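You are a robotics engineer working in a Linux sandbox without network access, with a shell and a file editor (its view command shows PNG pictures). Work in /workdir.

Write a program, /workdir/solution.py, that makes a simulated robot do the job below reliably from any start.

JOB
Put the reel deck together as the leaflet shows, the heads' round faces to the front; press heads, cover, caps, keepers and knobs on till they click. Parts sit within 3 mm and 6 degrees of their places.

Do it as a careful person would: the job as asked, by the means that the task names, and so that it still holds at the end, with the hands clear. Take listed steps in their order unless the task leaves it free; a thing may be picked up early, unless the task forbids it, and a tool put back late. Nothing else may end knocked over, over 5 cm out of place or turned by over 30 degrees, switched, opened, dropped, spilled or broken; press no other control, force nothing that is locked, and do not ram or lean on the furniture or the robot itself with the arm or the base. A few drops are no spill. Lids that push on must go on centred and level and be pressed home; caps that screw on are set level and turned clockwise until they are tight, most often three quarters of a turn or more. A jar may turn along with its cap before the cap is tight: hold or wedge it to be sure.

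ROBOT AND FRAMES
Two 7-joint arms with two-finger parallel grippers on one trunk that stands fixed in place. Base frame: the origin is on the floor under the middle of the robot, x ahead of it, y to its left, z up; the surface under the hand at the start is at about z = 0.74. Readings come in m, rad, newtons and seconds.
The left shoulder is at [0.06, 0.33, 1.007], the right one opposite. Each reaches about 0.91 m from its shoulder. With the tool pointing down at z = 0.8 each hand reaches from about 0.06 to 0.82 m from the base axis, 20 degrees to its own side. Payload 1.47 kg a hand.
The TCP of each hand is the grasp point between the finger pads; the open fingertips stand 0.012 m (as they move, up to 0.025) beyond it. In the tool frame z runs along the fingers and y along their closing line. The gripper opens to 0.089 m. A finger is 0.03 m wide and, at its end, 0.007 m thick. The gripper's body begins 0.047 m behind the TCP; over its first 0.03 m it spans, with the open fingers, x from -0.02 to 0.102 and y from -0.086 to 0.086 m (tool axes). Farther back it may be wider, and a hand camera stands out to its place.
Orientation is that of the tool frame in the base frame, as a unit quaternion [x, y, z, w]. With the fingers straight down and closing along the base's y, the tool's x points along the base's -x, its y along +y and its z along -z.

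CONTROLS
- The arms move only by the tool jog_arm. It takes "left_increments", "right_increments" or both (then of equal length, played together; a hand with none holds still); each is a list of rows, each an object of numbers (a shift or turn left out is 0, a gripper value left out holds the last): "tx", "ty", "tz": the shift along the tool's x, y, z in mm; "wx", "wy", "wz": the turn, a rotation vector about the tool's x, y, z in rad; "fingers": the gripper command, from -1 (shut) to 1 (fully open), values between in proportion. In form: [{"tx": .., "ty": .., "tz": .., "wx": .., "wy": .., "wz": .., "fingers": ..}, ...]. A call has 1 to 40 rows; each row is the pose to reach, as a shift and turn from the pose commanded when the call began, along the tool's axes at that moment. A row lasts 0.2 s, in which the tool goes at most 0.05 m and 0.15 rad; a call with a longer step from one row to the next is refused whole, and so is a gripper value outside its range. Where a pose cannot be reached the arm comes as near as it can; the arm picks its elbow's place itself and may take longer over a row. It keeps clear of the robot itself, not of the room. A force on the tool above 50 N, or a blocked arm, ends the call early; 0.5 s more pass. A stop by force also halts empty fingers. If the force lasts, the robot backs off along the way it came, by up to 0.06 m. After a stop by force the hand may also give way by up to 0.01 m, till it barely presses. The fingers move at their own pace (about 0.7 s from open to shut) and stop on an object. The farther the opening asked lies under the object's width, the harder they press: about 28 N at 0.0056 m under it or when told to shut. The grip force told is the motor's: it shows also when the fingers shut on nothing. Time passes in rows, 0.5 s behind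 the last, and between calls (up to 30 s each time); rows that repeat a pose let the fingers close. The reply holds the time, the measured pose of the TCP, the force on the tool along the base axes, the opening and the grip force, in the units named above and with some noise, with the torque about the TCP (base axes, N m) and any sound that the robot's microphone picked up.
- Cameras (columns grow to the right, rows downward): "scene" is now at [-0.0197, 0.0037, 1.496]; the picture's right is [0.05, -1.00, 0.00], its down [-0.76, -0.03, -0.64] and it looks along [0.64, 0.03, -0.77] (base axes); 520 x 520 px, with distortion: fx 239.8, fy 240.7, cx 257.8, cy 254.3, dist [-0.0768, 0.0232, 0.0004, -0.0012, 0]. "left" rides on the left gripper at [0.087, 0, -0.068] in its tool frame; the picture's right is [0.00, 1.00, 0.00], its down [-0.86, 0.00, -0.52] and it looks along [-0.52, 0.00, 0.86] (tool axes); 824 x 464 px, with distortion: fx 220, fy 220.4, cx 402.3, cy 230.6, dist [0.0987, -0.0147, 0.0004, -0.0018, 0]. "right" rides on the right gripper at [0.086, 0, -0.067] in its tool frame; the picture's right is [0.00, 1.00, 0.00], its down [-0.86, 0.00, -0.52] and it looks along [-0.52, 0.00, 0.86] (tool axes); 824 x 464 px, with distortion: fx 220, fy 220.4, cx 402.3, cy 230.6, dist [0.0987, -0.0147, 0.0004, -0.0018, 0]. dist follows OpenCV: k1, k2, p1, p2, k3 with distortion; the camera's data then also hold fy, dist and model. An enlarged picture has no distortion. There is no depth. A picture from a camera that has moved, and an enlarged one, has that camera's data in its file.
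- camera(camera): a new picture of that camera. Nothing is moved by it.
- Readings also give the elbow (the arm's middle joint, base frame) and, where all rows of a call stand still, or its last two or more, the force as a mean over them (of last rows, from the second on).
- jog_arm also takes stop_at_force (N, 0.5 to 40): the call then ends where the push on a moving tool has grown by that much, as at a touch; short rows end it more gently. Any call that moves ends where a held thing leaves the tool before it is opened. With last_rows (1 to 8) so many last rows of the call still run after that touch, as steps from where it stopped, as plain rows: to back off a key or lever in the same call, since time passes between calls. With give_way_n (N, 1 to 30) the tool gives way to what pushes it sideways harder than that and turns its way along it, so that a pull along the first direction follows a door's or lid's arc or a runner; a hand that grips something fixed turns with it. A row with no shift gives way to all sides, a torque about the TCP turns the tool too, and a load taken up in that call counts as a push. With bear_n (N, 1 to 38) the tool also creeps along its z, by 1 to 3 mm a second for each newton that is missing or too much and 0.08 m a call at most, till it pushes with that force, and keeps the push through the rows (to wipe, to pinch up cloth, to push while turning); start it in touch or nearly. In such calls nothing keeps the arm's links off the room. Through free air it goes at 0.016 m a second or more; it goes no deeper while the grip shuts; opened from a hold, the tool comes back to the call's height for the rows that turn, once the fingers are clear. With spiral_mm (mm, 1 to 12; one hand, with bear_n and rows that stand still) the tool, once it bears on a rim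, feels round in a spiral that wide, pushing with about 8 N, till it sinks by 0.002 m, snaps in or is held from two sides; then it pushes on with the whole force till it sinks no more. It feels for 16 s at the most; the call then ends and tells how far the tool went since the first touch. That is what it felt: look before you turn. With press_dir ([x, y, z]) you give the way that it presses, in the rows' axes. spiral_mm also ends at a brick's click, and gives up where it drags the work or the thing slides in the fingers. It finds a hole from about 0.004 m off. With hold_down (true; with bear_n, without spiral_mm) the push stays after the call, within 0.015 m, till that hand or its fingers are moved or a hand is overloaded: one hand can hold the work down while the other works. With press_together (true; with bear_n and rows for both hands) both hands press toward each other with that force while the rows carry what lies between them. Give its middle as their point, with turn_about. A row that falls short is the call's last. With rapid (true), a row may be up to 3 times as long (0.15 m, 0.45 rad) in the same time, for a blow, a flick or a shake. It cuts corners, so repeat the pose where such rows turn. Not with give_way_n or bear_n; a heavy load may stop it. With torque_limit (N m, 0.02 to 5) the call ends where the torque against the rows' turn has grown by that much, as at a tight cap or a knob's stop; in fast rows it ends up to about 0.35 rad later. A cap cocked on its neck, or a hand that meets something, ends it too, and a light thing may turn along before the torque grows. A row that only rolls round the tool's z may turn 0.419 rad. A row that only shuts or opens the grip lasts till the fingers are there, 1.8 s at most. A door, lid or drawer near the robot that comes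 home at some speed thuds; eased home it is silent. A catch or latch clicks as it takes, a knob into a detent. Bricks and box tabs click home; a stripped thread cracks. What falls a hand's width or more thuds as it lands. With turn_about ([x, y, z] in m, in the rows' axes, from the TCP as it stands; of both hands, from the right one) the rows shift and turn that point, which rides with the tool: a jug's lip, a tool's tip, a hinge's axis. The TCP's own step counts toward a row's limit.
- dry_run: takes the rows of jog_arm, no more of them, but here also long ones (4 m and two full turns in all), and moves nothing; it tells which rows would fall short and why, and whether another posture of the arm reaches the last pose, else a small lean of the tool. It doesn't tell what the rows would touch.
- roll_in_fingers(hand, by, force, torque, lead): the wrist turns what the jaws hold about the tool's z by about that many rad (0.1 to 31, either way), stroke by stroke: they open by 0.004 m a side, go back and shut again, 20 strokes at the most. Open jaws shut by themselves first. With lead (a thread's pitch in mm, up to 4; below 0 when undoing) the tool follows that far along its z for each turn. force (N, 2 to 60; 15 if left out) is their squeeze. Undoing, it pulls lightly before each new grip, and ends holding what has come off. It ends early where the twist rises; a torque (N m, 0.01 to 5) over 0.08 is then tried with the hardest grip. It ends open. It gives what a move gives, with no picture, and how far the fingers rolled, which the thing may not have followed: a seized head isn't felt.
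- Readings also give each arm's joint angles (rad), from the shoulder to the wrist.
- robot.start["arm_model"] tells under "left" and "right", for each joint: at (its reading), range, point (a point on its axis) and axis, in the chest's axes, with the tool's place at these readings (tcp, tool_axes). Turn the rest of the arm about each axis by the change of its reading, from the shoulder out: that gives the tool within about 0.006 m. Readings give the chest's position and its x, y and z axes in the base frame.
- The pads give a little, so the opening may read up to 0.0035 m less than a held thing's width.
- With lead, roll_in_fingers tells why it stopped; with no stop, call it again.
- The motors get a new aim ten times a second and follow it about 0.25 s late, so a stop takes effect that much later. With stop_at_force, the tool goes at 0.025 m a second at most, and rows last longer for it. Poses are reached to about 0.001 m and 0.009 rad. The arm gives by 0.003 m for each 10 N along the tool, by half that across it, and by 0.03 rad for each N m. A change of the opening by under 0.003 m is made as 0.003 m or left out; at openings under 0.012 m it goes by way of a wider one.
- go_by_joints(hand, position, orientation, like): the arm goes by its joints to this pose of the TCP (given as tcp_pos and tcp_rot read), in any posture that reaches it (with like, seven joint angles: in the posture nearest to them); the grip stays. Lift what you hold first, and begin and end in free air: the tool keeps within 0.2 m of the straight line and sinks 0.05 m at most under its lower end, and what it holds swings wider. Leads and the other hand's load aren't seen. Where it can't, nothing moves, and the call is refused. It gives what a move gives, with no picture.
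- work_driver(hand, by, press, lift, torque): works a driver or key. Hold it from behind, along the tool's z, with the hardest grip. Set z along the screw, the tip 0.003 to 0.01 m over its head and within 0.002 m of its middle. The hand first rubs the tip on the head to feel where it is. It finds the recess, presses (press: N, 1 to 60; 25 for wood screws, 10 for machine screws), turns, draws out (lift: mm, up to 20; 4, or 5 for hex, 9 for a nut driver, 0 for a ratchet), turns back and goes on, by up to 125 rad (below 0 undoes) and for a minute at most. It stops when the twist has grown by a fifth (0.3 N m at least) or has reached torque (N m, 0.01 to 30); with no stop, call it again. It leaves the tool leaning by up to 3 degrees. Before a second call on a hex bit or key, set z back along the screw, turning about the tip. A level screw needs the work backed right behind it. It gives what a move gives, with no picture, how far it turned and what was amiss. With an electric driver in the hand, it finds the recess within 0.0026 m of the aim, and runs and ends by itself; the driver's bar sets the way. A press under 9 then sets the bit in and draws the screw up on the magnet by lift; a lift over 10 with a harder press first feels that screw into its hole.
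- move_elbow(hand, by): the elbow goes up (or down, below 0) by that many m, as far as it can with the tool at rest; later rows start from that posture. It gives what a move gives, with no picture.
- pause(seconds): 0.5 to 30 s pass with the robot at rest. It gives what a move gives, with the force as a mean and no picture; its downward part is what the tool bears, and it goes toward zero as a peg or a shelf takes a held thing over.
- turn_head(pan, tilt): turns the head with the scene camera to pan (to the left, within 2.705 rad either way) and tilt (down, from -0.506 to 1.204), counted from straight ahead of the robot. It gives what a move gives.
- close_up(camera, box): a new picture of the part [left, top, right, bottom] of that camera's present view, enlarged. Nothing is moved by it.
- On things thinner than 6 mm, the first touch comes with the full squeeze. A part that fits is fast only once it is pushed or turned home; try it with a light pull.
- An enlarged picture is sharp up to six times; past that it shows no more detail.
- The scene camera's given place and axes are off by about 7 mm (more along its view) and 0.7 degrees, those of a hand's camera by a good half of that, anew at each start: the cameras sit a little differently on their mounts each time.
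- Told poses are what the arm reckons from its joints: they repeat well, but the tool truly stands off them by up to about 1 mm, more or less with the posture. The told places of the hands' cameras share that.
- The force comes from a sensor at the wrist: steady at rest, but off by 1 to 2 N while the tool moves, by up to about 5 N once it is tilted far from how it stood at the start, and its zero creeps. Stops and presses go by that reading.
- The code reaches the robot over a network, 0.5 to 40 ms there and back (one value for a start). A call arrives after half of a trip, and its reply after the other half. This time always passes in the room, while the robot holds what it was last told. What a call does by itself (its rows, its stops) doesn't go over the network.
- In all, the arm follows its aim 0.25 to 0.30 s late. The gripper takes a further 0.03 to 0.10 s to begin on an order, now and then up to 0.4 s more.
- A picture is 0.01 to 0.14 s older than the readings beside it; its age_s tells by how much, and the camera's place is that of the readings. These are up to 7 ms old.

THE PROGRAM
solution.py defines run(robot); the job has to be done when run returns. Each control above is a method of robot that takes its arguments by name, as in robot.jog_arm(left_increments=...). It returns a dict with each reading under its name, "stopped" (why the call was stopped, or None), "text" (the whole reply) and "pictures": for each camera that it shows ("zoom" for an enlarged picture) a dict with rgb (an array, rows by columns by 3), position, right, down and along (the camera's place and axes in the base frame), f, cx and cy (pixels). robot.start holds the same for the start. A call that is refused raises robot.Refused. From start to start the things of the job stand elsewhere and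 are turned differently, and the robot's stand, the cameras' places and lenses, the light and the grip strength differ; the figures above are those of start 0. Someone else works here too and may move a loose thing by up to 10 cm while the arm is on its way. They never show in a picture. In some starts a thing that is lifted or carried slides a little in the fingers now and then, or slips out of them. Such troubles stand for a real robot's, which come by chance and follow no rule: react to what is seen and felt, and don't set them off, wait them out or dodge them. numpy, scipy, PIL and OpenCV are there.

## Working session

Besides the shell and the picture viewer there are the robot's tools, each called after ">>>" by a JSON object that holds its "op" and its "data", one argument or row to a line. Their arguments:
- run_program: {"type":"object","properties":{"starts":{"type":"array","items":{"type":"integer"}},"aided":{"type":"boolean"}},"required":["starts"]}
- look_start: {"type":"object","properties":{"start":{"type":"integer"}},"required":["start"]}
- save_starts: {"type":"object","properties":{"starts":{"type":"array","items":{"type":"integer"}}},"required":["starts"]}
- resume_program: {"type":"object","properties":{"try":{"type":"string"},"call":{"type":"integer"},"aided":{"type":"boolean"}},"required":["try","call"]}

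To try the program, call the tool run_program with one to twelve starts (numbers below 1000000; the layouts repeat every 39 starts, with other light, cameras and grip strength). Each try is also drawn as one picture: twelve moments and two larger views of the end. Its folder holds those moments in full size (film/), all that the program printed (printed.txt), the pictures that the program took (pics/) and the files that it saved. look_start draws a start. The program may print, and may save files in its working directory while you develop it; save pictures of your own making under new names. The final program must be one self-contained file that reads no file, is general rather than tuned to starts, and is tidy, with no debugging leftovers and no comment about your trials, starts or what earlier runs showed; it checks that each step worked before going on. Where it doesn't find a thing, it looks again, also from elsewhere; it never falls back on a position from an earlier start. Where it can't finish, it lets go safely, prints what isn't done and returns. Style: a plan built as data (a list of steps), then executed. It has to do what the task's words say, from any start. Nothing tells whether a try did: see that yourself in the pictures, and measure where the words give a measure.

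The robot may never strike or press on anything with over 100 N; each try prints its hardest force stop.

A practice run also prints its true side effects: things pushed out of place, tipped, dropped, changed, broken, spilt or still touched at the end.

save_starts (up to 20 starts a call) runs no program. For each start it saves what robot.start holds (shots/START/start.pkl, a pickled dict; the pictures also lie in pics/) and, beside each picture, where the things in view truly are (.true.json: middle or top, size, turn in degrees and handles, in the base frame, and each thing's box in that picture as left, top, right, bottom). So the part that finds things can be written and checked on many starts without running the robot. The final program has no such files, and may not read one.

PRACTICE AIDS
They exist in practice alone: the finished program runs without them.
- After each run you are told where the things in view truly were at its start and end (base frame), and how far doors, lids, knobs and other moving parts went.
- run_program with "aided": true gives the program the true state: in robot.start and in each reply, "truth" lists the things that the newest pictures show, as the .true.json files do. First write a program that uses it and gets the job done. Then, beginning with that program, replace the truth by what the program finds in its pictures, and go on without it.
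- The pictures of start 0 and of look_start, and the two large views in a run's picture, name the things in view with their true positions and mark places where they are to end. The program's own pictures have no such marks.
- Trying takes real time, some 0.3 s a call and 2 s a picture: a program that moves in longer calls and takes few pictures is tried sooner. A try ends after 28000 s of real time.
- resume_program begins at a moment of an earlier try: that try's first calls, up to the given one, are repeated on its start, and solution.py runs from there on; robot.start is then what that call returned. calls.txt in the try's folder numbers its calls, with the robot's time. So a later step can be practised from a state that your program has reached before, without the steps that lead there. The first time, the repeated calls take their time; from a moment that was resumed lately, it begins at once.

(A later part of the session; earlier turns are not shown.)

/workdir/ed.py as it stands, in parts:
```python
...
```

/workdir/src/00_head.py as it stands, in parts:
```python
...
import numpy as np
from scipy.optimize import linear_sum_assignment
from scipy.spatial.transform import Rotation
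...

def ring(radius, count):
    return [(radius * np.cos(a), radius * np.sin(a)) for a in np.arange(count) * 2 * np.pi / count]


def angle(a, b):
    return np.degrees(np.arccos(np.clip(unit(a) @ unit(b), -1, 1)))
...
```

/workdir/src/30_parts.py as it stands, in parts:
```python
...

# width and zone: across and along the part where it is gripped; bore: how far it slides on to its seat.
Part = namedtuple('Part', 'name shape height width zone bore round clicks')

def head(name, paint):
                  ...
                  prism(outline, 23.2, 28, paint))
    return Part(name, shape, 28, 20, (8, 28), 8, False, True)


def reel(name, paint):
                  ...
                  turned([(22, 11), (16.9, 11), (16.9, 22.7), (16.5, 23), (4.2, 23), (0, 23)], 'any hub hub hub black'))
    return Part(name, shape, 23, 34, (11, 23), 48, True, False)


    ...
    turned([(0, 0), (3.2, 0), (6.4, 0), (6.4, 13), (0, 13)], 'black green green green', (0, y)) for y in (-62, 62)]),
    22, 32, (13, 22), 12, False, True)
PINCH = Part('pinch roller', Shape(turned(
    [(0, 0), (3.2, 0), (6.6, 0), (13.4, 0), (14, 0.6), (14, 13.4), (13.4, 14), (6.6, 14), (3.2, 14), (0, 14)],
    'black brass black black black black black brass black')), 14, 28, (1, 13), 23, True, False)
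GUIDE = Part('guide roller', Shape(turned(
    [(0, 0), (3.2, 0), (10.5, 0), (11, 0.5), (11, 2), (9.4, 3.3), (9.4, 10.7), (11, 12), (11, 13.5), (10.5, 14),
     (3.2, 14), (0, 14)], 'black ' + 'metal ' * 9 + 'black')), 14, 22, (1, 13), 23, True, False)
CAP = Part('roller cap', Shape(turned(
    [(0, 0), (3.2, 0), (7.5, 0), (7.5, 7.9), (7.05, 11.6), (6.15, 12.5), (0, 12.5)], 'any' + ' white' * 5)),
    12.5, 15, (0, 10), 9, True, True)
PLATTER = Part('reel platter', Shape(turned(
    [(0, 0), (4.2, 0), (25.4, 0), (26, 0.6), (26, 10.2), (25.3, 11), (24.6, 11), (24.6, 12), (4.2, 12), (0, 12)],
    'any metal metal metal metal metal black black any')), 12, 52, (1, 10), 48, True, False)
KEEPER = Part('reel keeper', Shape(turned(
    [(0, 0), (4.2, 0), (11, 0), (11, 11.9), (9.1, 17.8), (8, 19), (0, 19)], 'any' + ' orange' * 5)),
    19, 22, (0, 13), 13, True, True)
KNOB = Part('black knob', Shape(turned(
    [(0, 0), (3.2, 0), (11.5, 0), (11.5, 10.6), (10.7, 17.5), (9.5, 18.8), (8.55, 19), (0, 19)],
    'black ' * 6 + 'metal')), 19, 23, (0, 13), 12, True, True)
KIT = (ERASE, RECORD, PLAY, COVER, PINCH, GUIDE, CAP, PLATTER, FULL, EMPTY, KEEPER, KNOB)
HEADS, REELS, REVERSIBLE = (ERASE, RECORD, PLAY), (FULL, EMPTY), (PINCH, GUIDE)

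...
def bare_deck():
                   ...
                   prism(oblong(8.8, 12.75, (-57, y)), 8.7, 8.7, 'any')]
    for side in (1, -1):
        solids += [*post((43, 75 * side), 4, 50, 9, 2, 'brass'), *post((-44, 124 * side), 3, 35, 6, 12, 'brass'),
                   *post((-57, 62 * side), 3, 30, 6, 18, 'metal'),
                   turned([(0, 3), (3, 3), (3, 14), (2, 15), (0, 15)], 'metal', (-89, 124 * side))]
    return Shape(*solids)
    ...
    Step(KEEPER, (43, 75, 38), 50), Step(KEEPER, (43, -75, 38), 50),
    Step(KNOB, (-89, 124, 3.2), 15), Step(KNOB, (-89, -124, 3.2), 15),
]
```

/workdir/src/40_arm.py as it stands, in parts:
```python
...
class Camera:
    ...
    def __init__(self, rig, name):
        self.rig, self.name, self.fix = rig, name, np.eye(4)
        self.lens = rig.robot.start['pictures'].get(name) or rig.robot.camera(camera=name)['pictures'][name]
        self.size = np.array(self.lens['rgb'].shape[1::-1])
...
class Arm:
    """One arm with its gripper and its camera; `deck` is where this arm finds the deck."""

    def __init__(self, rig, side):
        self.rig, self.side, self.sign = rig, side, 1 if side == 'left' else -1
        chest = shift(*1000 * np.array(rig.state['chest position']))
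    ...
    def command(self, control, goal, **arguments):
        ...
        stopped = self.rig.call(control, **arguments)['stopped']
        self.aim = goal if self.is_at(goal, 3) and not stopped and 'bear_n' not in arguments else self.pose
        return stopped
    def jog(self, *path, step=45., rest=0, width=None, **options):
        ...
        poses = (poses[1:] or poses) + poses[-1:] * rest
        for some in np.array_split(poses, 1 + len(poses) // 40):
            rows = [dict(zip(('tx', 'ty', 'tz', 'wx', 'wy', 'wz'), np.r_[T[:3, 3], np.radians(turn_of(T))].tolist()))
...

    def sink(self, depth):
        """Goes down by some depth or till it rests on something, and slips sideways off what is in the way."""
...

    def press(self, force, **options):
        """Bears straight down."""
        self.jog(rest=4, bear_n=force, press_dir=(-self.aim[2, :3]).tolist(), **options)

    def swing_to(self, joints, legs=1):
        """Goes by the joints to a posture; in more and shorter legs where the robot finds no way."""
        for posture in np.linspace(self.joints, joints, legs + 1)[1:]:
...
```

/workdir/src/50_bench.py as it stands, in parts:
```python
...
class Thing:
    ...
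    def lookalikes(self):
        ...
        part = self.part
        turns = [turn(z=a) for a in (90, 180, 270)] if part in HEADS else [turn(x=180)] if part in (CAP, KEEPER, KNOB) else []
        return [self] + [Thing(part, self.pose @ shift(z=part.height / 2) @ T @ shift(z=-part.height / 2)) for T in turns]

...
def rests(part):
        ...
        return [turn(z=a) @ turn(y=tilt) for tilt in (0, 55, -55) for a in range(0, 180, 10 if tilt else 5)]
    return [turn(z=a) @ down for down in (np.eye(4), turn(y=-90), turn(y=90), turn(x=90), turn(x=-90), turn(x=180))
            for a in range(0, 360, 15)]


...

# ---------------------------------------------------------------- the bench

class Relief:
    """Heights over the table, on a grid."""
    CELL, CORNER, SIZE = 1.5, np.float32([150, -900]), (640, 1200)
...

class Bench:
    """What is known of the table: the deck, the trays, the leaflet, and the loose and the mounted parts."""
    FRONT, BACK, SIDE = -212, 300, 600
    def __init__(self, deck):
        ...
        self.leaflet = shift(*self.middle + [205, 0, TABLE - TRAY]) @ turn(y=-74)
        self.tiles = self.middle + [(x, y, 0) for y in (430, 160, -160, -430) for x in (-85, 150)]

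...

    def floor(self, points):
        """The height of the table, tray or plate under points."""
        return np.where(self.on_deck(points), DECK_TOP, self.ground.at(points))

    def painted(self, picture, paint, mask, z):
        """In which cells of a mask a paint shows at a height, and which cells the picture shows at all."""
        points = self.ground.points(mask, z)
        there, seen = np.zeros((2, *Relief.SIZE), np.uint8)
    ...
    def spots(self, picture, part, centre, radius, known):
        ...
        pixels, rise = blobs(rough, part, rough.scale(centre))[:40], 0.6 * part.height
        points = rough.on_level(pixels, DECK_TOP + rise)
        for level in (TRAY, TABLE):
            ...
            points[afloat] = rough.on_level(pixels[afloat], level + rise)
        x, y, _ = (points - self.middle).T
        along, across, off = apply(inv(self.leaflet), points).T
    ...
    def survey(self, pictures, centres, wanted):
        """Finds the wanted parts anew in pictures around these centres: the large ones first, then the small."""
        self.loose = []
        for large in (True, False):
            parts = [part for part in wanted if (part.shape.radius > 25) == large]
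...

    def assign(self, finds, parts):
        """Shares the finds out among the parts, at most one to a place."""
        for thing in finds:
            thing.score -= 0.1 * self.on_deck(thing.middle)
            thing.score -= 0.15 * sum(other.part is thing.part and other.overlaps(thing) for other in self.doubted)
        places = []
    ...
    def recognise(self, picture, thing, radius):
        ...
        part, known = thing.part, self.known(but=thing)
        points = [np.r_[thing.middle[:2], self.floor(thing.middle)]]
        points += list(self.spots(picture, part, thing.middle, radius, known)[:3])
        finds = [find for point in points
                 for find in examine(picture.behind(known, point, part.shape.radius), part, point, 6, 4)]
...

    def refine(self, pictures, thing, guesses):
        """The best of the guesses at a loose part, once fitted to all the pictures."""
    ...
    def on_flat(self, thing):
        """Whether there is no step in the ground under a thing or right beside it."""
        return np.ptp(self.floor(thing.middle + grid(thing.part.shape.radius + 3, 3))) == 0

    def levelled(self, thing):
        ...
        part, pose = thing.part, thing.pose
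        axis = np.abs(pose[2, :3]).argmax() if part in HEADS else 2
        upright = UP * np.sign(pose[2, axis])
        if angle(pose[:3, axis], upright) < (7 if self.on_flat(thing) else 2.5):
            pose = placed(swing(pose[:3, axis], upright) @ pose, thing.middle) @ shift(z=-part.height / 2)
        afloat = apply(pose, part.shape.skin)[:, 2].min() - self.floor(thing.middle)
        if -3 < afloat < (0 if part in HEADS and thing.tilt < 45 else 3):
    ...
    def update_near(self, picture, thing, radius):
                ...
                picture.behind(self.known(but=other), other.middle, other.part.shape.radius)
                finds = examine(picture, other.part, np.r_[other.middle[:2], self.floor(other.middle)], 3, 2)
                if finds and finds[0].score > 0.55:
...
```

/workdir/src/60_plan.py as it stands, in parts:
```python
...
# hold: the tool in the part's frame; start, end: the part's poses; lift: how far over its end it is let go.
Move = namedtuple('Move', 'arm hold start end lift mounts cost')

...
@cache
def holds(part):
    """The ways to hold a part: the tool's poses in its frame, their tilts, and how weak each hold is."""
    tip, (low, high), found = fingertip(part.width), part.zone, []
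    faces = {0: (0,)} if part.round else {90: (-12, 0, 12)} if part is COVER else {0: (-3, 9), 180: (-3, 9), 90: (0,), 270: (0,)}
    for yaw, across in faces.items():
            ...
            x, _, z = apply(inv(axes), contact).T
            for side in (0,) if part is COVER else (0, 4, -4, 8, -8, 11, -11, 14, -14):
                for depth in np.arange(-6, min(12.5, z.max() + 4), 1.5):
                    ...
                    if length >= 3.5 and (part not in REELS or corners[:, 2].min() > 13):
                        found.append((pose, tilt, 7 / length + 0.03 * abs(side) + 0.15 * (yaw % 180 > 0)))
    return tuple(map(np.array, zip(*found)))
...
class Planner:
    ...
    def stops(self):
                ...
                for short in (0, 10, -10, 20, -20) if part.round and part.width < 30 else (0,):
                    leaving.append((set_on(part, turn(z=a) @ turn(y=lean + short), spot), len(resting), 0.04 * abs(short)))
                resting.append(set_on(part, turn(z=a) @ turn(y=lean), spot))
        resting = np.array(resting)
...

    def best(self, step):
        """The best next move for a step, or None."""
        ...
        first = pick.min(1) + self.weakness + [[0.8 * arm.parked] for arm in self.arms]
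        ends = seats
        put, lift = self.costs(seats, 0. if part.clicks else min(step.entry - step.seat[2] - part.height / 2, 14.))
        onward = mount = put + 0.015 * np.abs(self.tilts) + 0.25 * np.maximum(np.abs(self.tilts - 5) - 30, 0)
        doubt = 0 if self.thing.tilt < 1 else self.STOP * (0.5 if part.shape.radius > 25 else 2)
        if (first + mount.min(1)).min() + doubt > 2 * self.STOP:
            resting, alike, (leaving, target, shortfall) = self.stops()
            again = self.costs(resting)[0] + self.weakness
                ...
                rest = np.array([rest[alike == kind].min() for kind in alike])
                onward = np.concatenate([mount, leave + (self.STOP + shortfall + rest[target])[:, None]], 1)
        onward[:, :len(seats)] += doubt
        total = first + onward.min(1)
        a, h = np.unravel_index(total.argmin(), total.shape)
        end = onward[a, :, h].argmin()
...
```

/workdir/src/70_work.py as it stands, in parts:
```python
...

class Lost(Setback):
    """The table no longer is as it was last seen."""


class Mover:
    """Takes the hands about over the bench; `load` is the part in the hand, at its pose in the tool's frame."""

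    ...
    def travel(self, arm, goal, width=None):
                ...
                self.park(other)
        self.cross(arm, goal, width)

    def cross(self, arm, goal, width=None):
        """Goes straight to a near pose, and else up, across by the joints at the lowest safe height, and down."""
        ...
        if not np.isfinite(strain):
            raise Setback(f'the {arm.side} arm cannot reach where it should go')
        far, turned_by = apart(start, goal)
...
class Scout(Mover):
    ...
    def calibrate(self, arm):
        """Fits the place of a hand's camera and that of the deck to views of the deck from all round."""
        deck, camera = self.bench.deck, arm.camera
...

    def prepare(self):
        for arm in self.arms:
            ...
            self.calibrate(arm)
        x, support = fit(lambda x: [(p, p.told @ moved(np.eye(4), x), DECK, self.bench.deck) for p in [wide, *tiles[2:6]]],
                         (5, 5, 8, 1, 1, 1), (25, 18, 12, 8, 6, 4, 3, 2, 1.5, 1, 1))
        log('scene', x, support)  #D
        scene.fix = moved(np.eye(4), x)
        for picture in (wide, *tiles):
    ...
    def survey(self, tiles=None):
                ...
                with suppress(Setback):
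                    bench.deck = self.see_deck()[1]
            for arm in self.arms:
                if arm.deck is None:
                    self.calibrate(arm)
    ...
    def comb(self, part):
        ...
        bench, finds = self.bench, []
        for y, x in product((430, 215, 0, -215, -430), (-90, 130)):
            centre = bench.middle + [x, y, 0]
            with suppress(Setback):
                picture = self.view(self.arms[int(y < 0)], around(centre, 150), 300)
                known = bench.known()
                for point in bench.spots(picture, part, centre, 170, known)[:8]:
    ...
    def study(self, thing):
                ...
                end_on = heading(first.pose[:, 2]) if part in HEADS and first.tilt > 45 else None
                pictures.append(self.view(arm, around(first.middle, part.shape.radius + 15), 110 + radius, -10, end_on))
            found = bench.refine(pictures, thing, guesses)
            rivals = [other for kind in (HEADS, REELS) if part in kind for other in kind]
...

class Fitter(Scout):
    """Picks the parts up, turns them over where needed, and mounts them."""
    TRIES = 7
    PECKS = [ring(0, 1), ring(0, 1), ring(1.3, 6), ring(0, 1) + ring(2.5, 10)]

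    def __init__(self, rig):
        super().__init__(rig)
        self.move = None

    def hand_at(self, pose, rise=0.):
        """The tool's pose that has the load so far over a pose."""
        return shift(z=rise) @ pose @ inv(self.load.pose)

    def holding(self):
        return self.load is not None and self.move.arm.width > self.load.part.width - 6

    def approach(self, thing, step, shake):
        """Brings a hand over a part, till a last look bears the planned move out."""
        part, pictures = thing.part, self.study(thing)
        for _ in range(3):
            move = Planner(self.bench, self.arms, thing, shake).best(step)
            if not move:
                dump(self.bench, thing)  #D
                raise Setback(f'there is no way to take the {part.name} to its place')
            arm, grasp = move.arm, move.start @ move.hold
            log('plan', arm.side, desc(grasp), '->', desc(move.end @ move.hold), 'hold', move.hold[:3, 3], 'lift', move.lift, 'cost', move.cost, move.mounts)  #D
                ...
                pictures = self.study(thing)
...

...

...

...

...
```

View /workdir/v/a.png

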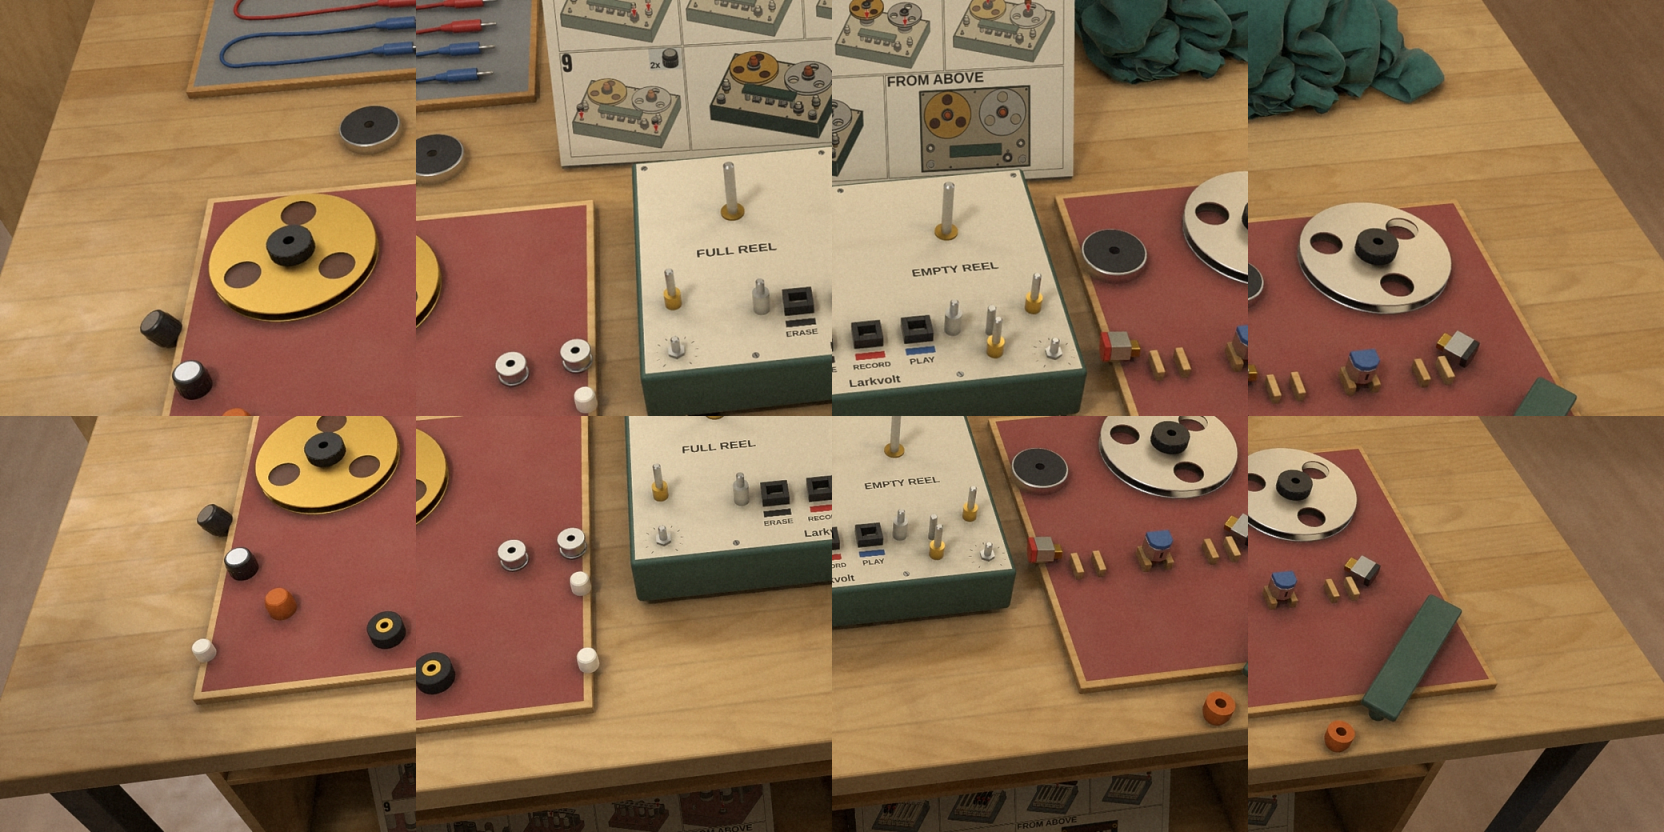

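```bash
cd /workdir && cp -r src dev/src_before17 && cat > /tmp/e.py <<'EOF'
exec(open('ed.py').read())
sub(0,"from scipy.optimize import linear_sum_assignment","from scipy.ndimage import maximum_filter1d\nfrom scipy.optimize import least_squares, linear_sum_assignment")
sub(0,'''def ring(radius, count):
    return [(radius * np.cos(a), radius * np.sin(a)) for a in np.arange(count) * 2 * np.pi / count]


''','')
# parts
sub(30,"# width and zone: across and along the part where it is gripped; bore: how far it slides on to its seat.\nPart = namedtuple('Part', 'name shape height width zone bore round clicks')",
       "# width and zone: across and along the part where it is gripped.\nPart = namedtuple('Part', 'name shape height width zone round clicks')")
sub(30,"28, 20, (8, 28), 8, False, True)","28, 22, (8, 28), False, True)")
sub(30,"(11, 23), 48, True","(11, 23), True")
sub(30,"(13, 22), 12, False","(13, 22), False")
sub(30,"28, (1, 13), 23, True","28, (1, 13), True")
sub(30,"22, (1, 13), 23, True","22, (1, 13), True")
sub(30,"(0, 10), 9, True","(0, 10), True")
sub(30,"(1, 10), 48, True","(1, 10), True")
sub(30,"(0, 13), 13, True","(0, 13), True")
sub(30,"(0, 13), 12, True","(0, 13), True")
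sub(30,"    for side in (1, -1):\n","    for side, knob in ((1, 124), (-1, -129)):\n")
sub(30,"'metal', (-89, 124 * side))","'metal', (-89, knob))")
sub(30,"(-89, -124, 3.2)","(-89, -129, 3.2)")
sub(30,"HEADS, REELS, REVERSIBLE =","HEAD_FLATS = (0, 47, 90, 180, 270, 313)\nHEADS, REELS, REVERSIBLE =")
# arm
sub(40,"np.array_split(poses, 1 + len(poses) // 40)","np.array_split(poses, 1 + len(poses) // (40 if options else 23))")
cut(40,"    def sink(self, depth):","    def swing_to",'''    def press(self, force, **options):
        """Bears straight down. The arm gives under the load, so that the pose commanded stays below the true one."""
        if not self.jog(rest=4, bear_n=force, press_dir=(-self.aim[2, :3]).tolist(), **options):
            self.aim = shift(z=-self.GIVE * max(self.reading('force')[2], 0)) @ self.pose

''')
sub(40,"self.aim = goal if self.is_at(goal, 3) and not stopped and 'bear_n' not in arguments else self.pose","self.aim = goal if self.is_at(goal, 3) and not stopped else self.pose")
sub(40,'''where this arm finds the deck."""

''','''where this arm finds the deck."""
    GIVE = 0.63

''')
sub(40,'''        self.rig, self.name, self.fix = rig, name, np.eye(4)
''','''        self.rig, self.name, self.fix, self.calibrated = rig, name, np.eye(4), False
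''')
# bench
sub(50,'''        turns = [turn(z=a) for a in (90, 180, 270)] if part in HEADS else [turn(x=180)] if part in (CAP, KEEPER, KNOB) else []
''','''        spins = range(45, 360, 45) if self.tilt > 45 else range(90, 360, 90)
        turns = [turn(z=a) for a in spins if part in HEADS] + [turn(x=180)] * (part in (CAP, KEEPER, KNOB))
''')
sub(50,'''    return [turn(z=a) @ down for down in (np.eye(4), turn(y=-90), turn(y=90), turn(x=90), turn(x=-90), turn(x=180))
            for a in range(0, 360, 15)]
''','''    downs = [np.eye(4), turn(x=180)] + [turn(y=-90) @ turn(z=a) for a in HEAD_FLATS]
    return [turn(z=a) @ down for down in downs for a in range(0, 360, 15)]
''')
sub(50,'''class Bench:
''','''@cache
def deck_tops(steps):
    """The heights of a deck that stands at ORIGIN, with the parts of these steps on it and without its pins."""
    relief = Relief()
    for shape, seat in [(CASE, (0, 0, 0))] + [(step.part.shape, step.seat) for step in steps]:
        for solid in shape.solids:
            relief.add(apply(ORIGIN, solid + seat))
    return relief


class Bench:
''')
sub(50,'''class Relief:
''','''ORIGIN = shift(600, 0, DECK_TOP)


class Relief:
''')
sub(50,"for y in (430, 160, -160, -430) for x","for y in (460, 230, 0, -230, -460) for x")
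cut(50,"    def floor(self, points):","    def painted",'''    def floor(self, points):
        """The height of the table, tray, plate or broad mounted part under points."""
        wanted = [step.part for step in PLAN[len(self.done):]]
        tops = deck_tops(tuple(step for step in self.done if step.part.shape.radius > 25 and step.part not in wanted))
        return np.maximum(self.ground.at(points), tops.at(apply(ORIGIN @ inv(self.deck), points)))

''')
cut(50,"        points = rough.on_level(pixels, DECK_TOP + rise)","        x, y, _ =",'''        levels = np.unique(np.r_[TABLE, TRAY, self.floor(self.deck[:3, 3] + grid(150, 5)).round()])
        points = np.stack([rough.on_level(pixels, level + rise) for level in levels], 1).reshape(-1, 3)
        points = points[np.abs(self.floor(points) + rise - points[:, 2] - 4.5) < 5.5]
''')
cut(50,"        self.loose = []\n        for large","    def assign",'''        former, self.loose = self.loose, []
        for large in (True, False):
            parts = [part for part in wanted if (part.shape.radius > 25) == large]
            known, finds = self.known(), []
            for (k, picture), part in product(enumerate(pictures), [part for part in KIT if part in parts]):
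                points = np.array([self.foot(thing) for thing in former if thing.part is part]).reshape(-1, 3)
                points = np.r_[points, self.spots(picture, part, centres[k], 230, known)]
                far = np.linalg.norm(points[:, None, :2] - centres[:, :2], axis=2)
                for point in points[far[:, k] < far.min(1) + 20][:10]:
                    finds += examine(picture.behind(known, point, part.shape.radius), part, point, 3)[:1]
            self.loose += self.assign(finds, parts)

''')
sub(50,'''        for thing in finds:
            thing.score -= 0.1 * self.on_deck(thing.middle)
''','''        taken = Relief()
        for thing in self.loose:
            taken.add(apply(thing.pose, thing.part.shape.point))
        for thing in finds:
            thing.score -= 0.1 * self.on_deck(thing.middle) + 0.25 * (taken.at(thing.middle) > TABLE)
''')
sub(50,"        points = [np.r_[thing.middle[:2], self.floor(thing.middle)]]\n        points += list(self.spots(picture, part, thing.middle, radius, known)[:3])\n",
       "        points = [self.foot(thing), *self.spots(picture, part, thing.middle, radius, known)[:3]]\n")
sub(50,"np.r_[other.middle[:2], self.floor(other.middle)]","self.foot(other)")
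sub(50,"    def painted(self",'''    def foot(self, thing):
        return np.r_[thing.middle[:2], self.floor(thing.middle)]

    def painted(self''')
sub(50,'''    def refine(self, pictures, thing, guesses):''','''    def sound(self, first, second, thing, guess):
        """The guess, moved along the line of sight of the first picture to where the second one shows it."""
        ray = unit(first.pose[:3, 3] - guess.middle)
        rough = second.behind(self.known(but=thing), guess.middle, 60).coarse(guess.middle, 1)
        steps = np.arange(-6, 25.)
        scores = rough.match(guess.part.shape, guess.pose, steps[:, None] * ray) - 0.004 * np.abs(steps)
        return Thing(guess.part, shift(*steps[scores.argmax()] * ray) @ guess.pose, guess.score)

    def refine(self, pictures, thing, guesses):''')
sub(50,'''        return np.ptp(self.floor(thing.middle + grid(thing.part.shape.radius + 3, 3))) == 0
''','''        heights = self.floor(thing.middle + grid(thing.part.shape.radius + 3, 3))
        return heights.min() == heights.max() < DECK_TOP
''')
sub(50,'''        axis = np.abs(pose[2, :3]).argmax() if part in HEADS else 2
        upright = UP * np.sign(pose[2, axis])
        if angle(pose[:3, axis], upright) < (7 if self.on_flat(thing) else 2.5):
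            pose = placed(swing(pose[:3, axis], upright) @ pose, thing.middle) @ shift(z=-part.height / 2)
''','''        axes = [UP, -UP] + [turn(z=a)[:3, 0] for a in HEAD_FLATS if part in HEADS]
        axis = max((pose[:3, :3] @ axis for axis in axes), key=lambda axis: axis[2])
        if angle(axis, UP) < (7 if self.on_flat(thing) else 2.5):
            pose = placed(swing(axis, UP) @ pose, thing.middle) @ shift(z=-part.height / 2)
''')
# plan
cut(60,"    faces = {0: (0,)}","            for side in (0,)",'''    flats = {0: (0,)} if part.round else {90: (-12, 0, 12)} if part is COVER else {
        0: (-3, 9), 180: (-3, 9), **{yaw: (0,) for yaw in (47, 90, 133, 227, 270, 313)}}
    for yaw, across in flats.items():
        contact = apply(turn(z=yaw), [(u * (-1 if yaw == 180 else 1), 0, z)
                                      for u in across for z in np.arange(low, high + 0.1, 0.5)])
        for tilt in range(-30, 31, 10) if part.shape.radius > 40 else range(-180, 180, 10):
            axes = placed(tool(yaw, tilt), UP * (low + high) / 2)
            axes = axes @ shift(y=span(part, inv(axes))[0])
            x, _, z = apply(inv(axes), contact).T
''')
sub(60,"7 / length + 0.03 * abs(side) + 0.15 * (yaw % 180 > 0)","7 / length + 0.03 * abs(side) + 0.15 * (yaw % 180 > 0) + (yaw % 90 > 0)")
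sub(60,'''@cache
def holds''','''def span(part, pose):
    """The middle and the width of a part's grip zone along y."""
    low, high = part.zone
    y = apply(pose, [point for point in part.shape.point if low <= point[2] <= high])[:, 1]
    return (y.max() + y.min()) / 2, np.ptp(y)


@cache
def holds''')
sub(60,'''                    leaving.append((set_on(part, turn(z=a) @ turn(y=lean + short), spot), len(resting), 0.04 * abs(short)))
''','''                    risk = 0.04 * abs(short) + (part.round and lean != 0 and spot[2] < TRAY)
                    leaving.append((set_on(part, turn(z=a) @ turn(y=lean + short), spot), len(resting), risk))
''')
sub(60,"(leaving, target, shortfall)","(leaving, target, risk)")
sub(60,"self.STOP + shortfall +","self.STOP + risk +")
cut(60,"    def best(self, step):","        ends = seats\n",'''    def picks(self):
        """The part's present pose under each of its likenesses, and the cost of each hold at these."""
        start = self.thing.pose
        starts = (start @ turn(z=heading(start[2, :3])) if self.part.round else start) @ likenesses(self.part)
        return starts, self.costs(starts)[0] + self.weakness + [[[0.8 * arm.parked]] for arm in self.arms]

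    def cheapest(self, starts, pick, ends, onward, lift, seats):
        """The cheapest move from one of the starts to one of the ends, of which so many are seats; or None."""
        total = pick.min(1) + onward.min(1)
        a, h = np.unravel_index(total.argmin(), total.shape)
        end = onward[a, :, h].argmin()
        if np.isfinite(total[a, h]):
            return Move(self.arms[a], self.holds[h], starts[pick[a, :, h].argmin()], ends[end], lift[end, h], end < seats)

    def aside(self):
        """The best move that only takes the part out of the way, or None."""
        ends, _, risk = self.stops()[2]
        leave, lift = self.costs(ends, 0.2)
        return self.cheapest(*self.picks(), ends, leave + (risk + 2 - 2 * ends[:, 2, 2])[:, None], lift, 0)

    def best(self, step):
        """The best next move for a step, or None."""
        part, (starts, pick) = self.part, self.picks()
        seats = self.bench.deck @ shift(*step.seat) @ likenesses(part)
''')
sub(60,"if (first + mount.min(1)).min()","if (pick.min(1) + mount.min(1)).min()")
s=open(F[60]).read(); i=s.index("        total = first + onward.min(1)\n"); open(F[60],'w').write(s[:i]+"        return self.cheapest(starts, pick, ends, onward, lift, len(seats))\n")
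sub(60,"'arm hold start end lift mounts cost'","'arm hold start end lift mounts'")
EOF
python /tmp/e.py && python - <<'EOF'
exec(open('/workdir/off.py').read())
for a in HEAD_FLATS:
    T=turn(y=-90)@turn(z=a); P=apply(T,ERASE.shape.point); low=P[:,2]<P[:,2].min()+.1
    print(a,'down',(T[:3,:3].T@-UP).round(2),'contact span',np.ptp(P[low],axis=0), 'up axis cands',[ (T[:3,:3]@turn(z=b)[:3,0])[2].round(2) for b in HEAD_FLATS])
H,t,w=holds(ERASE); print(len(H))
for y in np.unique(np.round([heading(h[:3,1]) for h in H])): 
    h=[h for h in H if round(heading(h[:3,1]))==y][0]; print(y,span(ERASE,inv(h)))
EOF
```

```text
Traceback (most recent call last):
  File "<stdin>", line 1, in <module>
  File "<string>", line 2, in <module>
  File "<string>", line 1443, in <module>
  File "<string>", line 1446, in Fitter
NameError: name 'ring' is not defined. Did you mean: 'Rig'?
```

```bash
cd /workdir && cat > /tmp/e.py <<'EOF'
exec(open('ed.py').read())
cut(60,"    flats = {0: (0,)}","        for tilt in range(-30",'''    flats = {0: (0,)} if part.round else {90: (-12, 0, 12)}
    if part in HEADS:
        flats = {0: (-3, 9), 180: (3, -9), **{yaw: (0,) for yaw in (47, 90, 133, 227, 270, 313)}}
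    for yaw, across in flats.items():
        contact = apply(turn(z=yaw), [(u, 0, z) for u in across for z in np.arange(low, high + 0.1, 0.5)])
''')
sub(60,"if low <= point[2] <= high","if low < point[2] - 0.5 < high")
sub(50,'''

# ---------------------------------------------------------------- the bench
''','''

def align(pictures, deck, fix, sigma):
    """The camera's pose in its told one and the deck's pose that suit views from all round, and how well they do."""
    def scene(x):
        return [(picture, picture.told @ moved(fix, x), DECK, moved(deck, x[6:])) for picture in pictures]

    def misses(x):
        return np.concatenate([x / sigma] + [
            (picture.pixels(apply(inv(camera) @ pose, marks)) - goal).ravel() / picture.scale(deck[:3, 3]) / 2
            for (picture, camera, _, pose), goal in zip(scene(x), goals)])

    x, _ = fit(scene, sigma, (10, 8, 6, 5, 4, 3))
    poses, supports = zip(*[fit_pose([picture], DECK, pose, (3, 2, 1.5, 1, 0.7, 0.5, 0.5), (2, 2, 2, 0.5, 0.5, 0.5))
                            for picture, _, _, pose in scene(x)])
    marks = np.array(list(product((-90, 0, 60), (-120, 0, 120), (0, 30))))
    goals = [picture.project(apply(pose, marks)) for picture, pose in zip(pictures, poses)]
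    x = least_squares(misses, x, loss='soft_l1', f_scale=0.5).x
    log('cal', pictures[0].camera.name, x, np.array(supports), 2 * misses(x)[12:].std())  #D
    return moved(fix, x), moved(deck, x[6:]), np.mean(supports)


# ---------------------------------------------------------------- the bench
''')
sub(70,'''class Mover:
''','''class Cornered(Setback):
    """The hands cannot get at a part."""


class Mover:
''')
sub(70,'''class Lost(Setback):
    """The table no longer is as it was last seen."""


''','')
sub(70,'''        self.cross(arm, goal, width)

    def cross''','''        if not (self.load and self.carry(arm, goal)):
            self.cross(arm, goal, width)

    def carry(self, arm, goal):
        """Takes the load gently and low over the bench, where a fall would do no harm; tells whether it could."""
        chain, start, relief = arm.chain, arm.aim, self.bench.relief().grown(12)
        relief.z = np.maximum(relief.z, TRAY + 18)
        (last,), (strain,) = chain.solve(goal)
        count = 2 + int(max(apart(start, goal)[0] / 20, np.degrees(np.abs(last - arm.joints).max()) / 6.5))
        postures = np.linspace(arm.joints, last, count)
        way = chain.forward(postures)[0]
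        way[:, :3, 3] = np.linspace(start, goal, count)[:, :3, 3]
        heights = maximum_filter1d(way[:, 2, 3] + 12 - relief.under(way, self.bulk(arm)), 3)
        way[:, 2, 3] = np.minimum(np.maximum.accumulate(heights), np.maximum.accumulate(heights[::-1])[::-1])
        strains = chain.strain(*chain.refine(way, postures, 12))
        log('carry', count, way[:, 2, 3].round(), strains.max())  #D
        if max(strain, strains.max()) > 6:
            return False
        arm.jog(*way, goal, step=25)
        return arm.is_at(goal, 6)

    def cross''')
cut(70,'''        """Fits the place of a hand's camera''','''    def prepare''','''        """Finds the deck in views from all round, and the first time also how the hand's camera sits."""
        deck, camera = self.bench.deck, arm.camera
        corners = apply(deck, np.c_[oblong(200, 290, (-15, 0)), np.zeros(4)])
        pictures = [self.view(arm, corners, 250, tilt, arm.sign * yaw) for yaw, tilt in self.DECK_VIEWS]
        if not camera.calibrated:
            camera.white = plate_colour(pictures, deck)
        for picture in pictures:
            picture.behind(self.bench.mounted(deck), deck[:3, 3], 200).white = np.float32(camera.white)
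        seen = [search(picture.coarse(deck[:3, 3], 2), DECK, [deck], grid(30, 2))[0][1] for picture in pictures]
        deck = shift(*np.mean(seen, axis=0)[:2, 3], DECK_TOP) @ turn(z=heading(deck[:, 0]))
        sigma = np.r_[np.repeat([6, 1], 3) * (0.01 if camera.calibrated else 1), 6, 6, 0.02, 0.03, 0.03, 1]
        fix, deck, support = align(pictures, deck, camera.fix, sigma)
        log('deck', pz(deck))  #D
        if support < 0.25:
            raise Setback(f'the {arm.side} camera does not make out the deck')
        camera.fix, camera.calibrated, arm.deck, self.bench.deck = fix, True, deck, deck

''')
sub(70,'''        x, support = fit(lambda x: [(p, p.told @ moved(np.eye(4), x), DECK, self.bench.deck) for p in [wide, *tiles[2:6]]],
                         (5, 5, 8, 1, 1, 1), (25, 18, 12, 8, 6, 4, 3, 2, 1.5, 1, 1))
        log('scene', x, support)  #D
''','''        central, deck = [wide, *tiles[2:8]], self.bench.deck
        x, _ = fit(lambda x: [(picture, picture.told @ moved(np.eye(4), x), DECK, deck) for picture in central],
                   (5, 5, 8, 1, 1, 1), (25, 18, 12, 8, 6, 4, 3, 2, 1.5, 1, 1))
        log('scene', x, _)  #D
''')
sub(70,'''                    bench.deck = self.see_deck()[1]
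''','''                    deck = self.see_deck()[1]
                    bench.deck = deck @ turn(z=180 * (deck[:3, 0] @ bench.deck[:3, 0] < 0))
''')
sub(70,'''        for y, x in product((430, 215, 0, -215, -430), (-90, 130)):
            centre = bench.middle + [x, y, 0]
            with suppress(Setback):
                picture = self.view(self.arms[int(y < 0)], around(centre, 150), 300)
''','''        for centre in bench.tiles:
            with suppress(Setback):
                picture = self.view(self.arms[int(centre[1] < 0)], around(centre, 150), 300)
''')
sub(70,'''                pictures.append(self.view(arm, around(first.middle, part.shape.radius + 15), 110 + radius, -10, end_on))
''','''                points = around(first.middle, part.shape.radius + 25)
                pictures.append(self.view(arm, points, 110 + radius, -10, end_on))
                if bench.on_deck(first.middle):
                    guesses = [bench.sound(*pictures, thing, guess) for guess in guesses]
''')
s=open(F[70]).read(); i=s.index("class Fitter(Scout):"); j=s.index("    def see_load"); k=s.index("    def see_seat"); l=s.index("    def finish(self)")
s=s[:i]+'''class Fitter(Scout):
    """Picks the parts up, turns them over where needed, and mounts them."""
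    SETBACKS, STOPS, SPIRALS = 8, 12, (2.5, 3.5, 5)

    def __init__(self, rig):
        super().__init__(rig)
        self.move = None

    def hand_at(self, pose, rise=0.):
        """The tool's pose that has the load so far over a pose."""
        return shift(z=rise) @ pose @ inv(self.load.pose)

    def height_over(self, pose):
        return (self.move.arm.pose - self.hand_at(pose))[2, 3]

    def holding(self):
        return self.load is not None and self.move.arm.width > 0.6 * self.load.part.width

    def check_load(self):
        if not self.holding():
            raise Setback(f'the {self.load.part.name} has left the fingers')

    def approach(self, thing, choose, shake):
        """Brings a hand over a part, till a last look bears the chosen move out; gives it and the way out."""
        part, pictures = thing.part, self.study(thing)
        for _ in range(3):
            move = choose(Planner(self.bench, self.arms, thing, shake))
            if not move:
                dump(self.bench, thing)  #D
                raise Cornered(f'there is no way to take the {part.name} to its place')
            arm, grasp = move.arm, move.start @ move.hold
            log('plan', arm.side, desc(grasp), '->', desc(move.end @ move.hold), 'hold', move.hold[:3, 3], 'lift', move.lift, move.mounts)  #D
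            tips = apply(grasp, hand_points(part.width)[0])
            rise = apply(thing.pose, part.shape.skin)[:, 2].max() - tips[:, 2].min()
            back = unit(UP - grasp[2, 1] * grasp[:3, 1])
            self.travel(arm, shift(*back * (rise + 18)) @ grasp, part.width + 2 * GAP)
            picture = arm.look(around(thing.middle, part.shape.radius + 12))
            pictures = [p for p in pictures if p.camera is arm.camera] + [picture]
            seen = self.bench.refine(pictures, thing, [Thing(part, move.start)])
            log('hover', rated([picture], part, seen.pose).score, seen.tilt, seen.middle - thing.middle, pz(self.bench.levelled(seen).pose @ inv(move.start))[3:])  #D
            if rated([picture], part, seen.pose).score < 0.3:
                pictures = self.study(thing)
                continue
            thing.pose = self.bench.levelled(seen).pose
            far, turned_by = apart(thing.pose @ shift(z=part.height / 2), move.start @ shift(z=part.height / 2))
            if far < 2.5 and turned_by < 5:
                return move._replace(start=thing.pose), back * (rise + 3)
        raise Setback(f'the {part.name} is not seen clearly')

    def pick(self, thing, choose, shake):
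        self.move, clear = self.approach(thing, choose, shake)
        arm, part, hold, grasp = self.move.arm, thing.part, self.move.hold, self.move.start @ self.move.hold
        arm.reach(shift(*clear) @ grasp)
        if arm.feel_to(grasp, 5, step=3) and apart(arm.pose, grasp)[0] > 1.5:
            raise Setback(f'the fingers met something on their way to the {part.name}')
        log('at grasp', arm.pose[:3, 3] - grasp[:3, 3])  #D
        arm.jog(width=0)
        self.load = Thing(part, inv(arm.pose) @ self.move.start)
        self.load.pose[1, 3] = inv(hold)[1, 3]
        if not -3.7 < arm.width - span(part, inv(hold))[1] < 2:
            self.bench.doubted += [thing] * (not self.holding())
            self.let_go()
            raise Setback(f'the {part.name} is not properly between the fingers')
        self.bench.loose.remove(thing)
        arm.jog(shift(*clear) @ arm.aim, step=12)

    def take(self, thing, step, shake):
        """Picks a part up for a step, or else a neighbour that is in the way."""
        try:
            self.pick(thing, lambda planner: planner.best(step), shake)
        except Cornered:
            others = [other for other in self.bench.loose if other is not thing]
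            gaps = [np.linalg.norm(other.middle - thing.middle) - other.part.shape.radius for other in others]
            if min(gaps, default=np.inf) > thing.part.shape.radius + 60:
                raise
            self.pick(others[np.argmin(gaps + 15 * shake * np.random.rand(len(gaps)))], Planner.aside, shake)

'''+s[j:k]+'''    def see_seat(self, picture, step):
        """The deck's pose as a picture shows it at the pin or socket of a step."""
        arm, top = self.move.arm, shift(*step.seat[:2], step.entry)
        pin = arm.deck @ top
        picture.behind(self.bench.mounted(arm.deck), pin[:3, 3], 150)
        x, support = fit(lambda x: [(picture, picture.pose, DECK, moved(pin, x) @ inv(top))],
                         (1.5, 1.5, 1.5, 0.4, 0.4, 0.4), (2.5, 1.5, 1, 0.6, 0.4, 0.4))
        seen, = picture.on_level(picture.project(pin[:3, 3] + x[:3]), pin[2, 3])
        log('seat', seen - pin[:3, 3], x, support)  #D
        if support < 0.2:
            arm.deck = None
            raise Setback('the deck is not where it was seen')
        return placed(pin, seen) @ inv(top)

    def let_go(self):
        arm, part = self.move.arm, self.load.part
        arm.jog(width=max(part.width, arm.width) + 2 * GAP, rest=1)
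        self.load = None
        arm.jog(shift(z=part.height + 12) @ arm.aim, step=15)

    def set_down(self, pose, lift=0.):
        """Leaves the load on the table at a pose, lowered till it touches unless the hand has to stay higher."""
        arm, part = self.move.arm, self.load.part
        self.travel(arm, self.hand_at(pose, lift + 10))
        arm.feel_to(self.hand_at(pose, lift - 0.5 if lift > 0.5 else -4), 4, step=1.2)
        self.check_load()
        log('set down', arm.pose[:3, 3] - self.hand_at(pose)[:3, 3])  #D
        thing = Thing(part, arm.pose @ self.load.pose)
        self.let_go()
        self.bench.loose.append(thing)

    def line_up(self, step):
        """Holds the load a little over its pin or socket; gives the pose in which it will be seated."""
        arm, rise = self.move.arm, step.entry - step.seat[2] + 12
        spot = inv(self.bench.deck) @ self.move.end
        seat = arm.deck @ spot
        for _ in range(3):
            self.travel(arm, self.hand_at(seat, rise))
            seat = self.see_seat(self.see_load(around(seat[:3, 3], 45)), step) @ spot
            if arm.is_at(self.hand_at(seat, rise), 5):
                break
        return seat

    def thread(self, step):
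        """Threads the load on, feeling round for the way where it doesn't go at once; gives its height over its seat."""
        arm, part, entry = self.move.arm, step.part, step.entry - step.seat[2]
        low = self.move.lift if self.move.lift > 0.5 else -1
        threaded = (entry + max(low, 4 if part in HEADS else 1)) / 2
        for spiral in self.SPIRALS:
            seat = self.line_up(step)
            arm.reach(self.hand_at(seat, entry + 5))
            arm.feel_to(self.hand_at(seat, low), 4)
            log('foot', arm.pose[:3, 3] - self.hand_at(seat)[:3, 3])  #D
            if self.holding() and self.height_over(seat) > threaded:
                arm.press(18 if part.clicks else 10, spiral_mm=spiral)
                log('spiralled', arm.pose[:3, 3] - self.hand_at(seat)[:3, 3])  #D
            if self.height_over(seat) < (threaded if self.holding() else entry - 3):
                return self.height_over(seat)
            self.check_load()
            arm.jog(shift(z=entry + 12 - self.height_over(seat)) @ arm.pose, step=10)
        arm.deck = None
        raise Setback(f'the {part.name} does not go on')

    def push(self, step, risen):
        """Presses on a part with the lowest spot of the fingertips; gives its height over its seat."""
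        arm, part = self.move.arm, step.part
        width, slope = 0 if part.clicks else 12, arm.aim[2, 0]
        tip = apply(placed(arm.aim, 0), [-15 * np.sign(slope) * (abs(slope) > 0.08), 0, fingertip(width)])
        home = placed(arm.aim, apply(arm.deck, step.seat) + UP * part.height - tip)
        arm.jog(shift(z=8) @ arm.aim, width=width)
        arm.reach(shift(z=max(risen, 0) + 5) @ home)
        if arm.feel_to(shift(z=-4) @ home, 4):
            arm.press(35 if part.clicks else 10)
        risen = (arm.pose - home)[2, 3]
        arm.jog(shift(z=15) @ arm.pose)
        log('proud', risen, self.rig.clicks)  #D
        return risen

    def mount(self, step):
        """Puts the load on its seat, and makes sure by the click or by touch that it is home."""
        arm, part, clicks = self.move.arm, step.part, self.rig.clicks
        risen = self.thread(step)
        if part.clicks and self.rig.clicks == clicks and self.holding():
            arm.press(20, give_way_n=4)
            log('pressed', self.height_over(arm.deck @ inv(self.bench.deck) @ self.move.end), self.rig.clicks - clicks)  #D
        self.let_go()
        for _ in range(3):
            if self.rig.clicks > clicks if part.clicks else abs(risen) < 1.8:
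                break
            risen = self.push(step, risen)
        if self.rig.clicks == clicks and abs(risen) > 1.8:
            raise Setback(f'the {part.name} does not go home')
        self.bench.done.append(step)

    def recover(self):
        """Puts back what is still held, and gets the hand clear."""
        if self.holding():
            with suppress(Setback):
                self.move.arm.jog(shift(z=15) @ self.move.arm.pose)
                self.set_down(self.move.start)
        if self.load:
            self.let_go()

    def carry_out(self, step):
        """Does one step of the plan; after a setback it looks the table over anew and tries again."""
        setbacks, stale = 0, False
        for _ in range(self.SETBACKS + self.STOPS):
            try:
                if stale:
                    self.survey()
                stale, things = False, self.locate(step)
                self.take(things[setbacks // 2 % len(things)], step, 0.7 * min(setbacks, 3))
                if self.move.mounts:
                    return self.mount(step)
                self.set_down(self.move.end, self.move.lift)
            except Setback as setback:
                log('SETBACK', setback)  #D
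                setbacks, stale = setbacks + 1, True
                with suppress(Setback):
                    self.recover()
                if setbacks == self.SETBACKS:
                    raise
        raise Setback(f'the {step.part.name} does not come to lie so that it can be mounted')

'''+s[l:]
s=s.replace('''        if not self.holding():
            raise Lost(f'the {part.name} has left the fingers')
        hand,''','''        self.check_load()
        hand,''').replace('Lost(','Setback(')
open(F[70],'w').write(s)
EOF
python /tmp/e.py && python - <<'EOF'
exec(open('/workdir/off.py').read())
for a in HEAD_FLATS:
    T=turn(y=-90)@turn(z=a); P=apply(T,ERASE.shape.point); low=P[:,2]<P[:,2].min()+.1
    print(a,'down',(T[:3,:3].T@-UP).round(2),'contact span',np.ptp(P[low],axis=0), 'up axis cands',np.array([ (T[:3,:3]@turn(z=b)[:3,0])[2].round(2) for b in HEAD_FLATS]))
H,t,w=holds(ERASE); print(len(H))
for y in np.unique(np.round([heading(h[:3,1]) for h in H])): 
    h=[h for h in H if round(heading(h[:3,1]))==y][0]; print(y,span(ERASE,inv(h)))
for p in KIT: print(p.name,len(holds(p)[0]),span(p,inv(holds(p)[0][0])))
EOF
```

```text
0 down [-1.  0. -0.] contact span [17.62  0.    0.  ] up axis cands [ 1.    0.68  0.   -1.   -0.    0.68]
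47 down [-0.68  0.73 -0.  ] contact span [19.9   6.23  0.01] up axis cands [ 0.68 -0.07 -0.73 -0.68  0.73  1.  ]
90 down [-0.  1. -0.] contact span [19.9 12.   0. ] up axis cands [ 0.   -0.73 -1.   -0.    1.    0.73]
180 down [ 1.  0. -0.] contact span [19.9 20.   0. ] up axis cands [-1.   -0.68 -0.    1.    0.   -0.68]
270 down [ 0. -1. -0.] contact span [19.9 12.   0. ] up axis cands [-0.    0.73  1.    0.   -1.   -0.73]
313 down [-0.68 -0.73 -0.  ] contact span [19.9   6.23  0.01] up axis cands [ 0.68  1.    0.73 -0.68 -0.73 -0.07]
23279
-137.0 (np.float64(0.0), np.float64(22.845377932781624))
-90.0 (np.float64(-8.881784197001252e-16), np.float64(20.0))
-43.0 (np.float64(0.0), np.float64(22.845377932781624))
-0.0 (np.float64(-8.881784197001252e-16), np.float64(18.0))
43.0 (np.float64(-8.881784197001252e-16), np.float64(22.845377932781624))
90.0 (np.float64(0.0), np.float64(20.000000000000004))
137.0 (np.float64(0.0), np.float64(22.845377932781624))
180.0 (np.float64(0.0), np.float64(18.000000000000004))
erase head 23279 (np.float64(-8.881784197001252e-16), np.float64(20.0))
record head 23279 (np.float64(-8.881784197001252e-16), np.float64(20.0))
play head 23279 (np.float64(-8.881784197001252e-16), np.float64(20.0))
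head cover 69 (np.float64(0.0), np.float64(30.60000000000001))
pinch roller 1702 (np.float64(-8.881784197001252e-16), np.float64(28.0))
guide roller 1702 (np.float64(-8.881784197001252e-16), np.float64(21.975081462026175))
roller cap 1448 (np.float64(4.440892098500626e-16), np.float64(15.0))
reel platter 1266 (np.float64(0.0), np.float64(52.0))
full reel 79 (np.float64(1.7763568394002505e-15), np.float64(33.8))
empty reel 79 (np.float64(1.7763568394002505e-15), np.float64(33.8))
reel keeper 1844 (np.float64(-8.881784197001252e-16), np.float64(22.0))
black knob 1844 (np.float64(-8.881784197001252e-16), np.float64(23.0))
```

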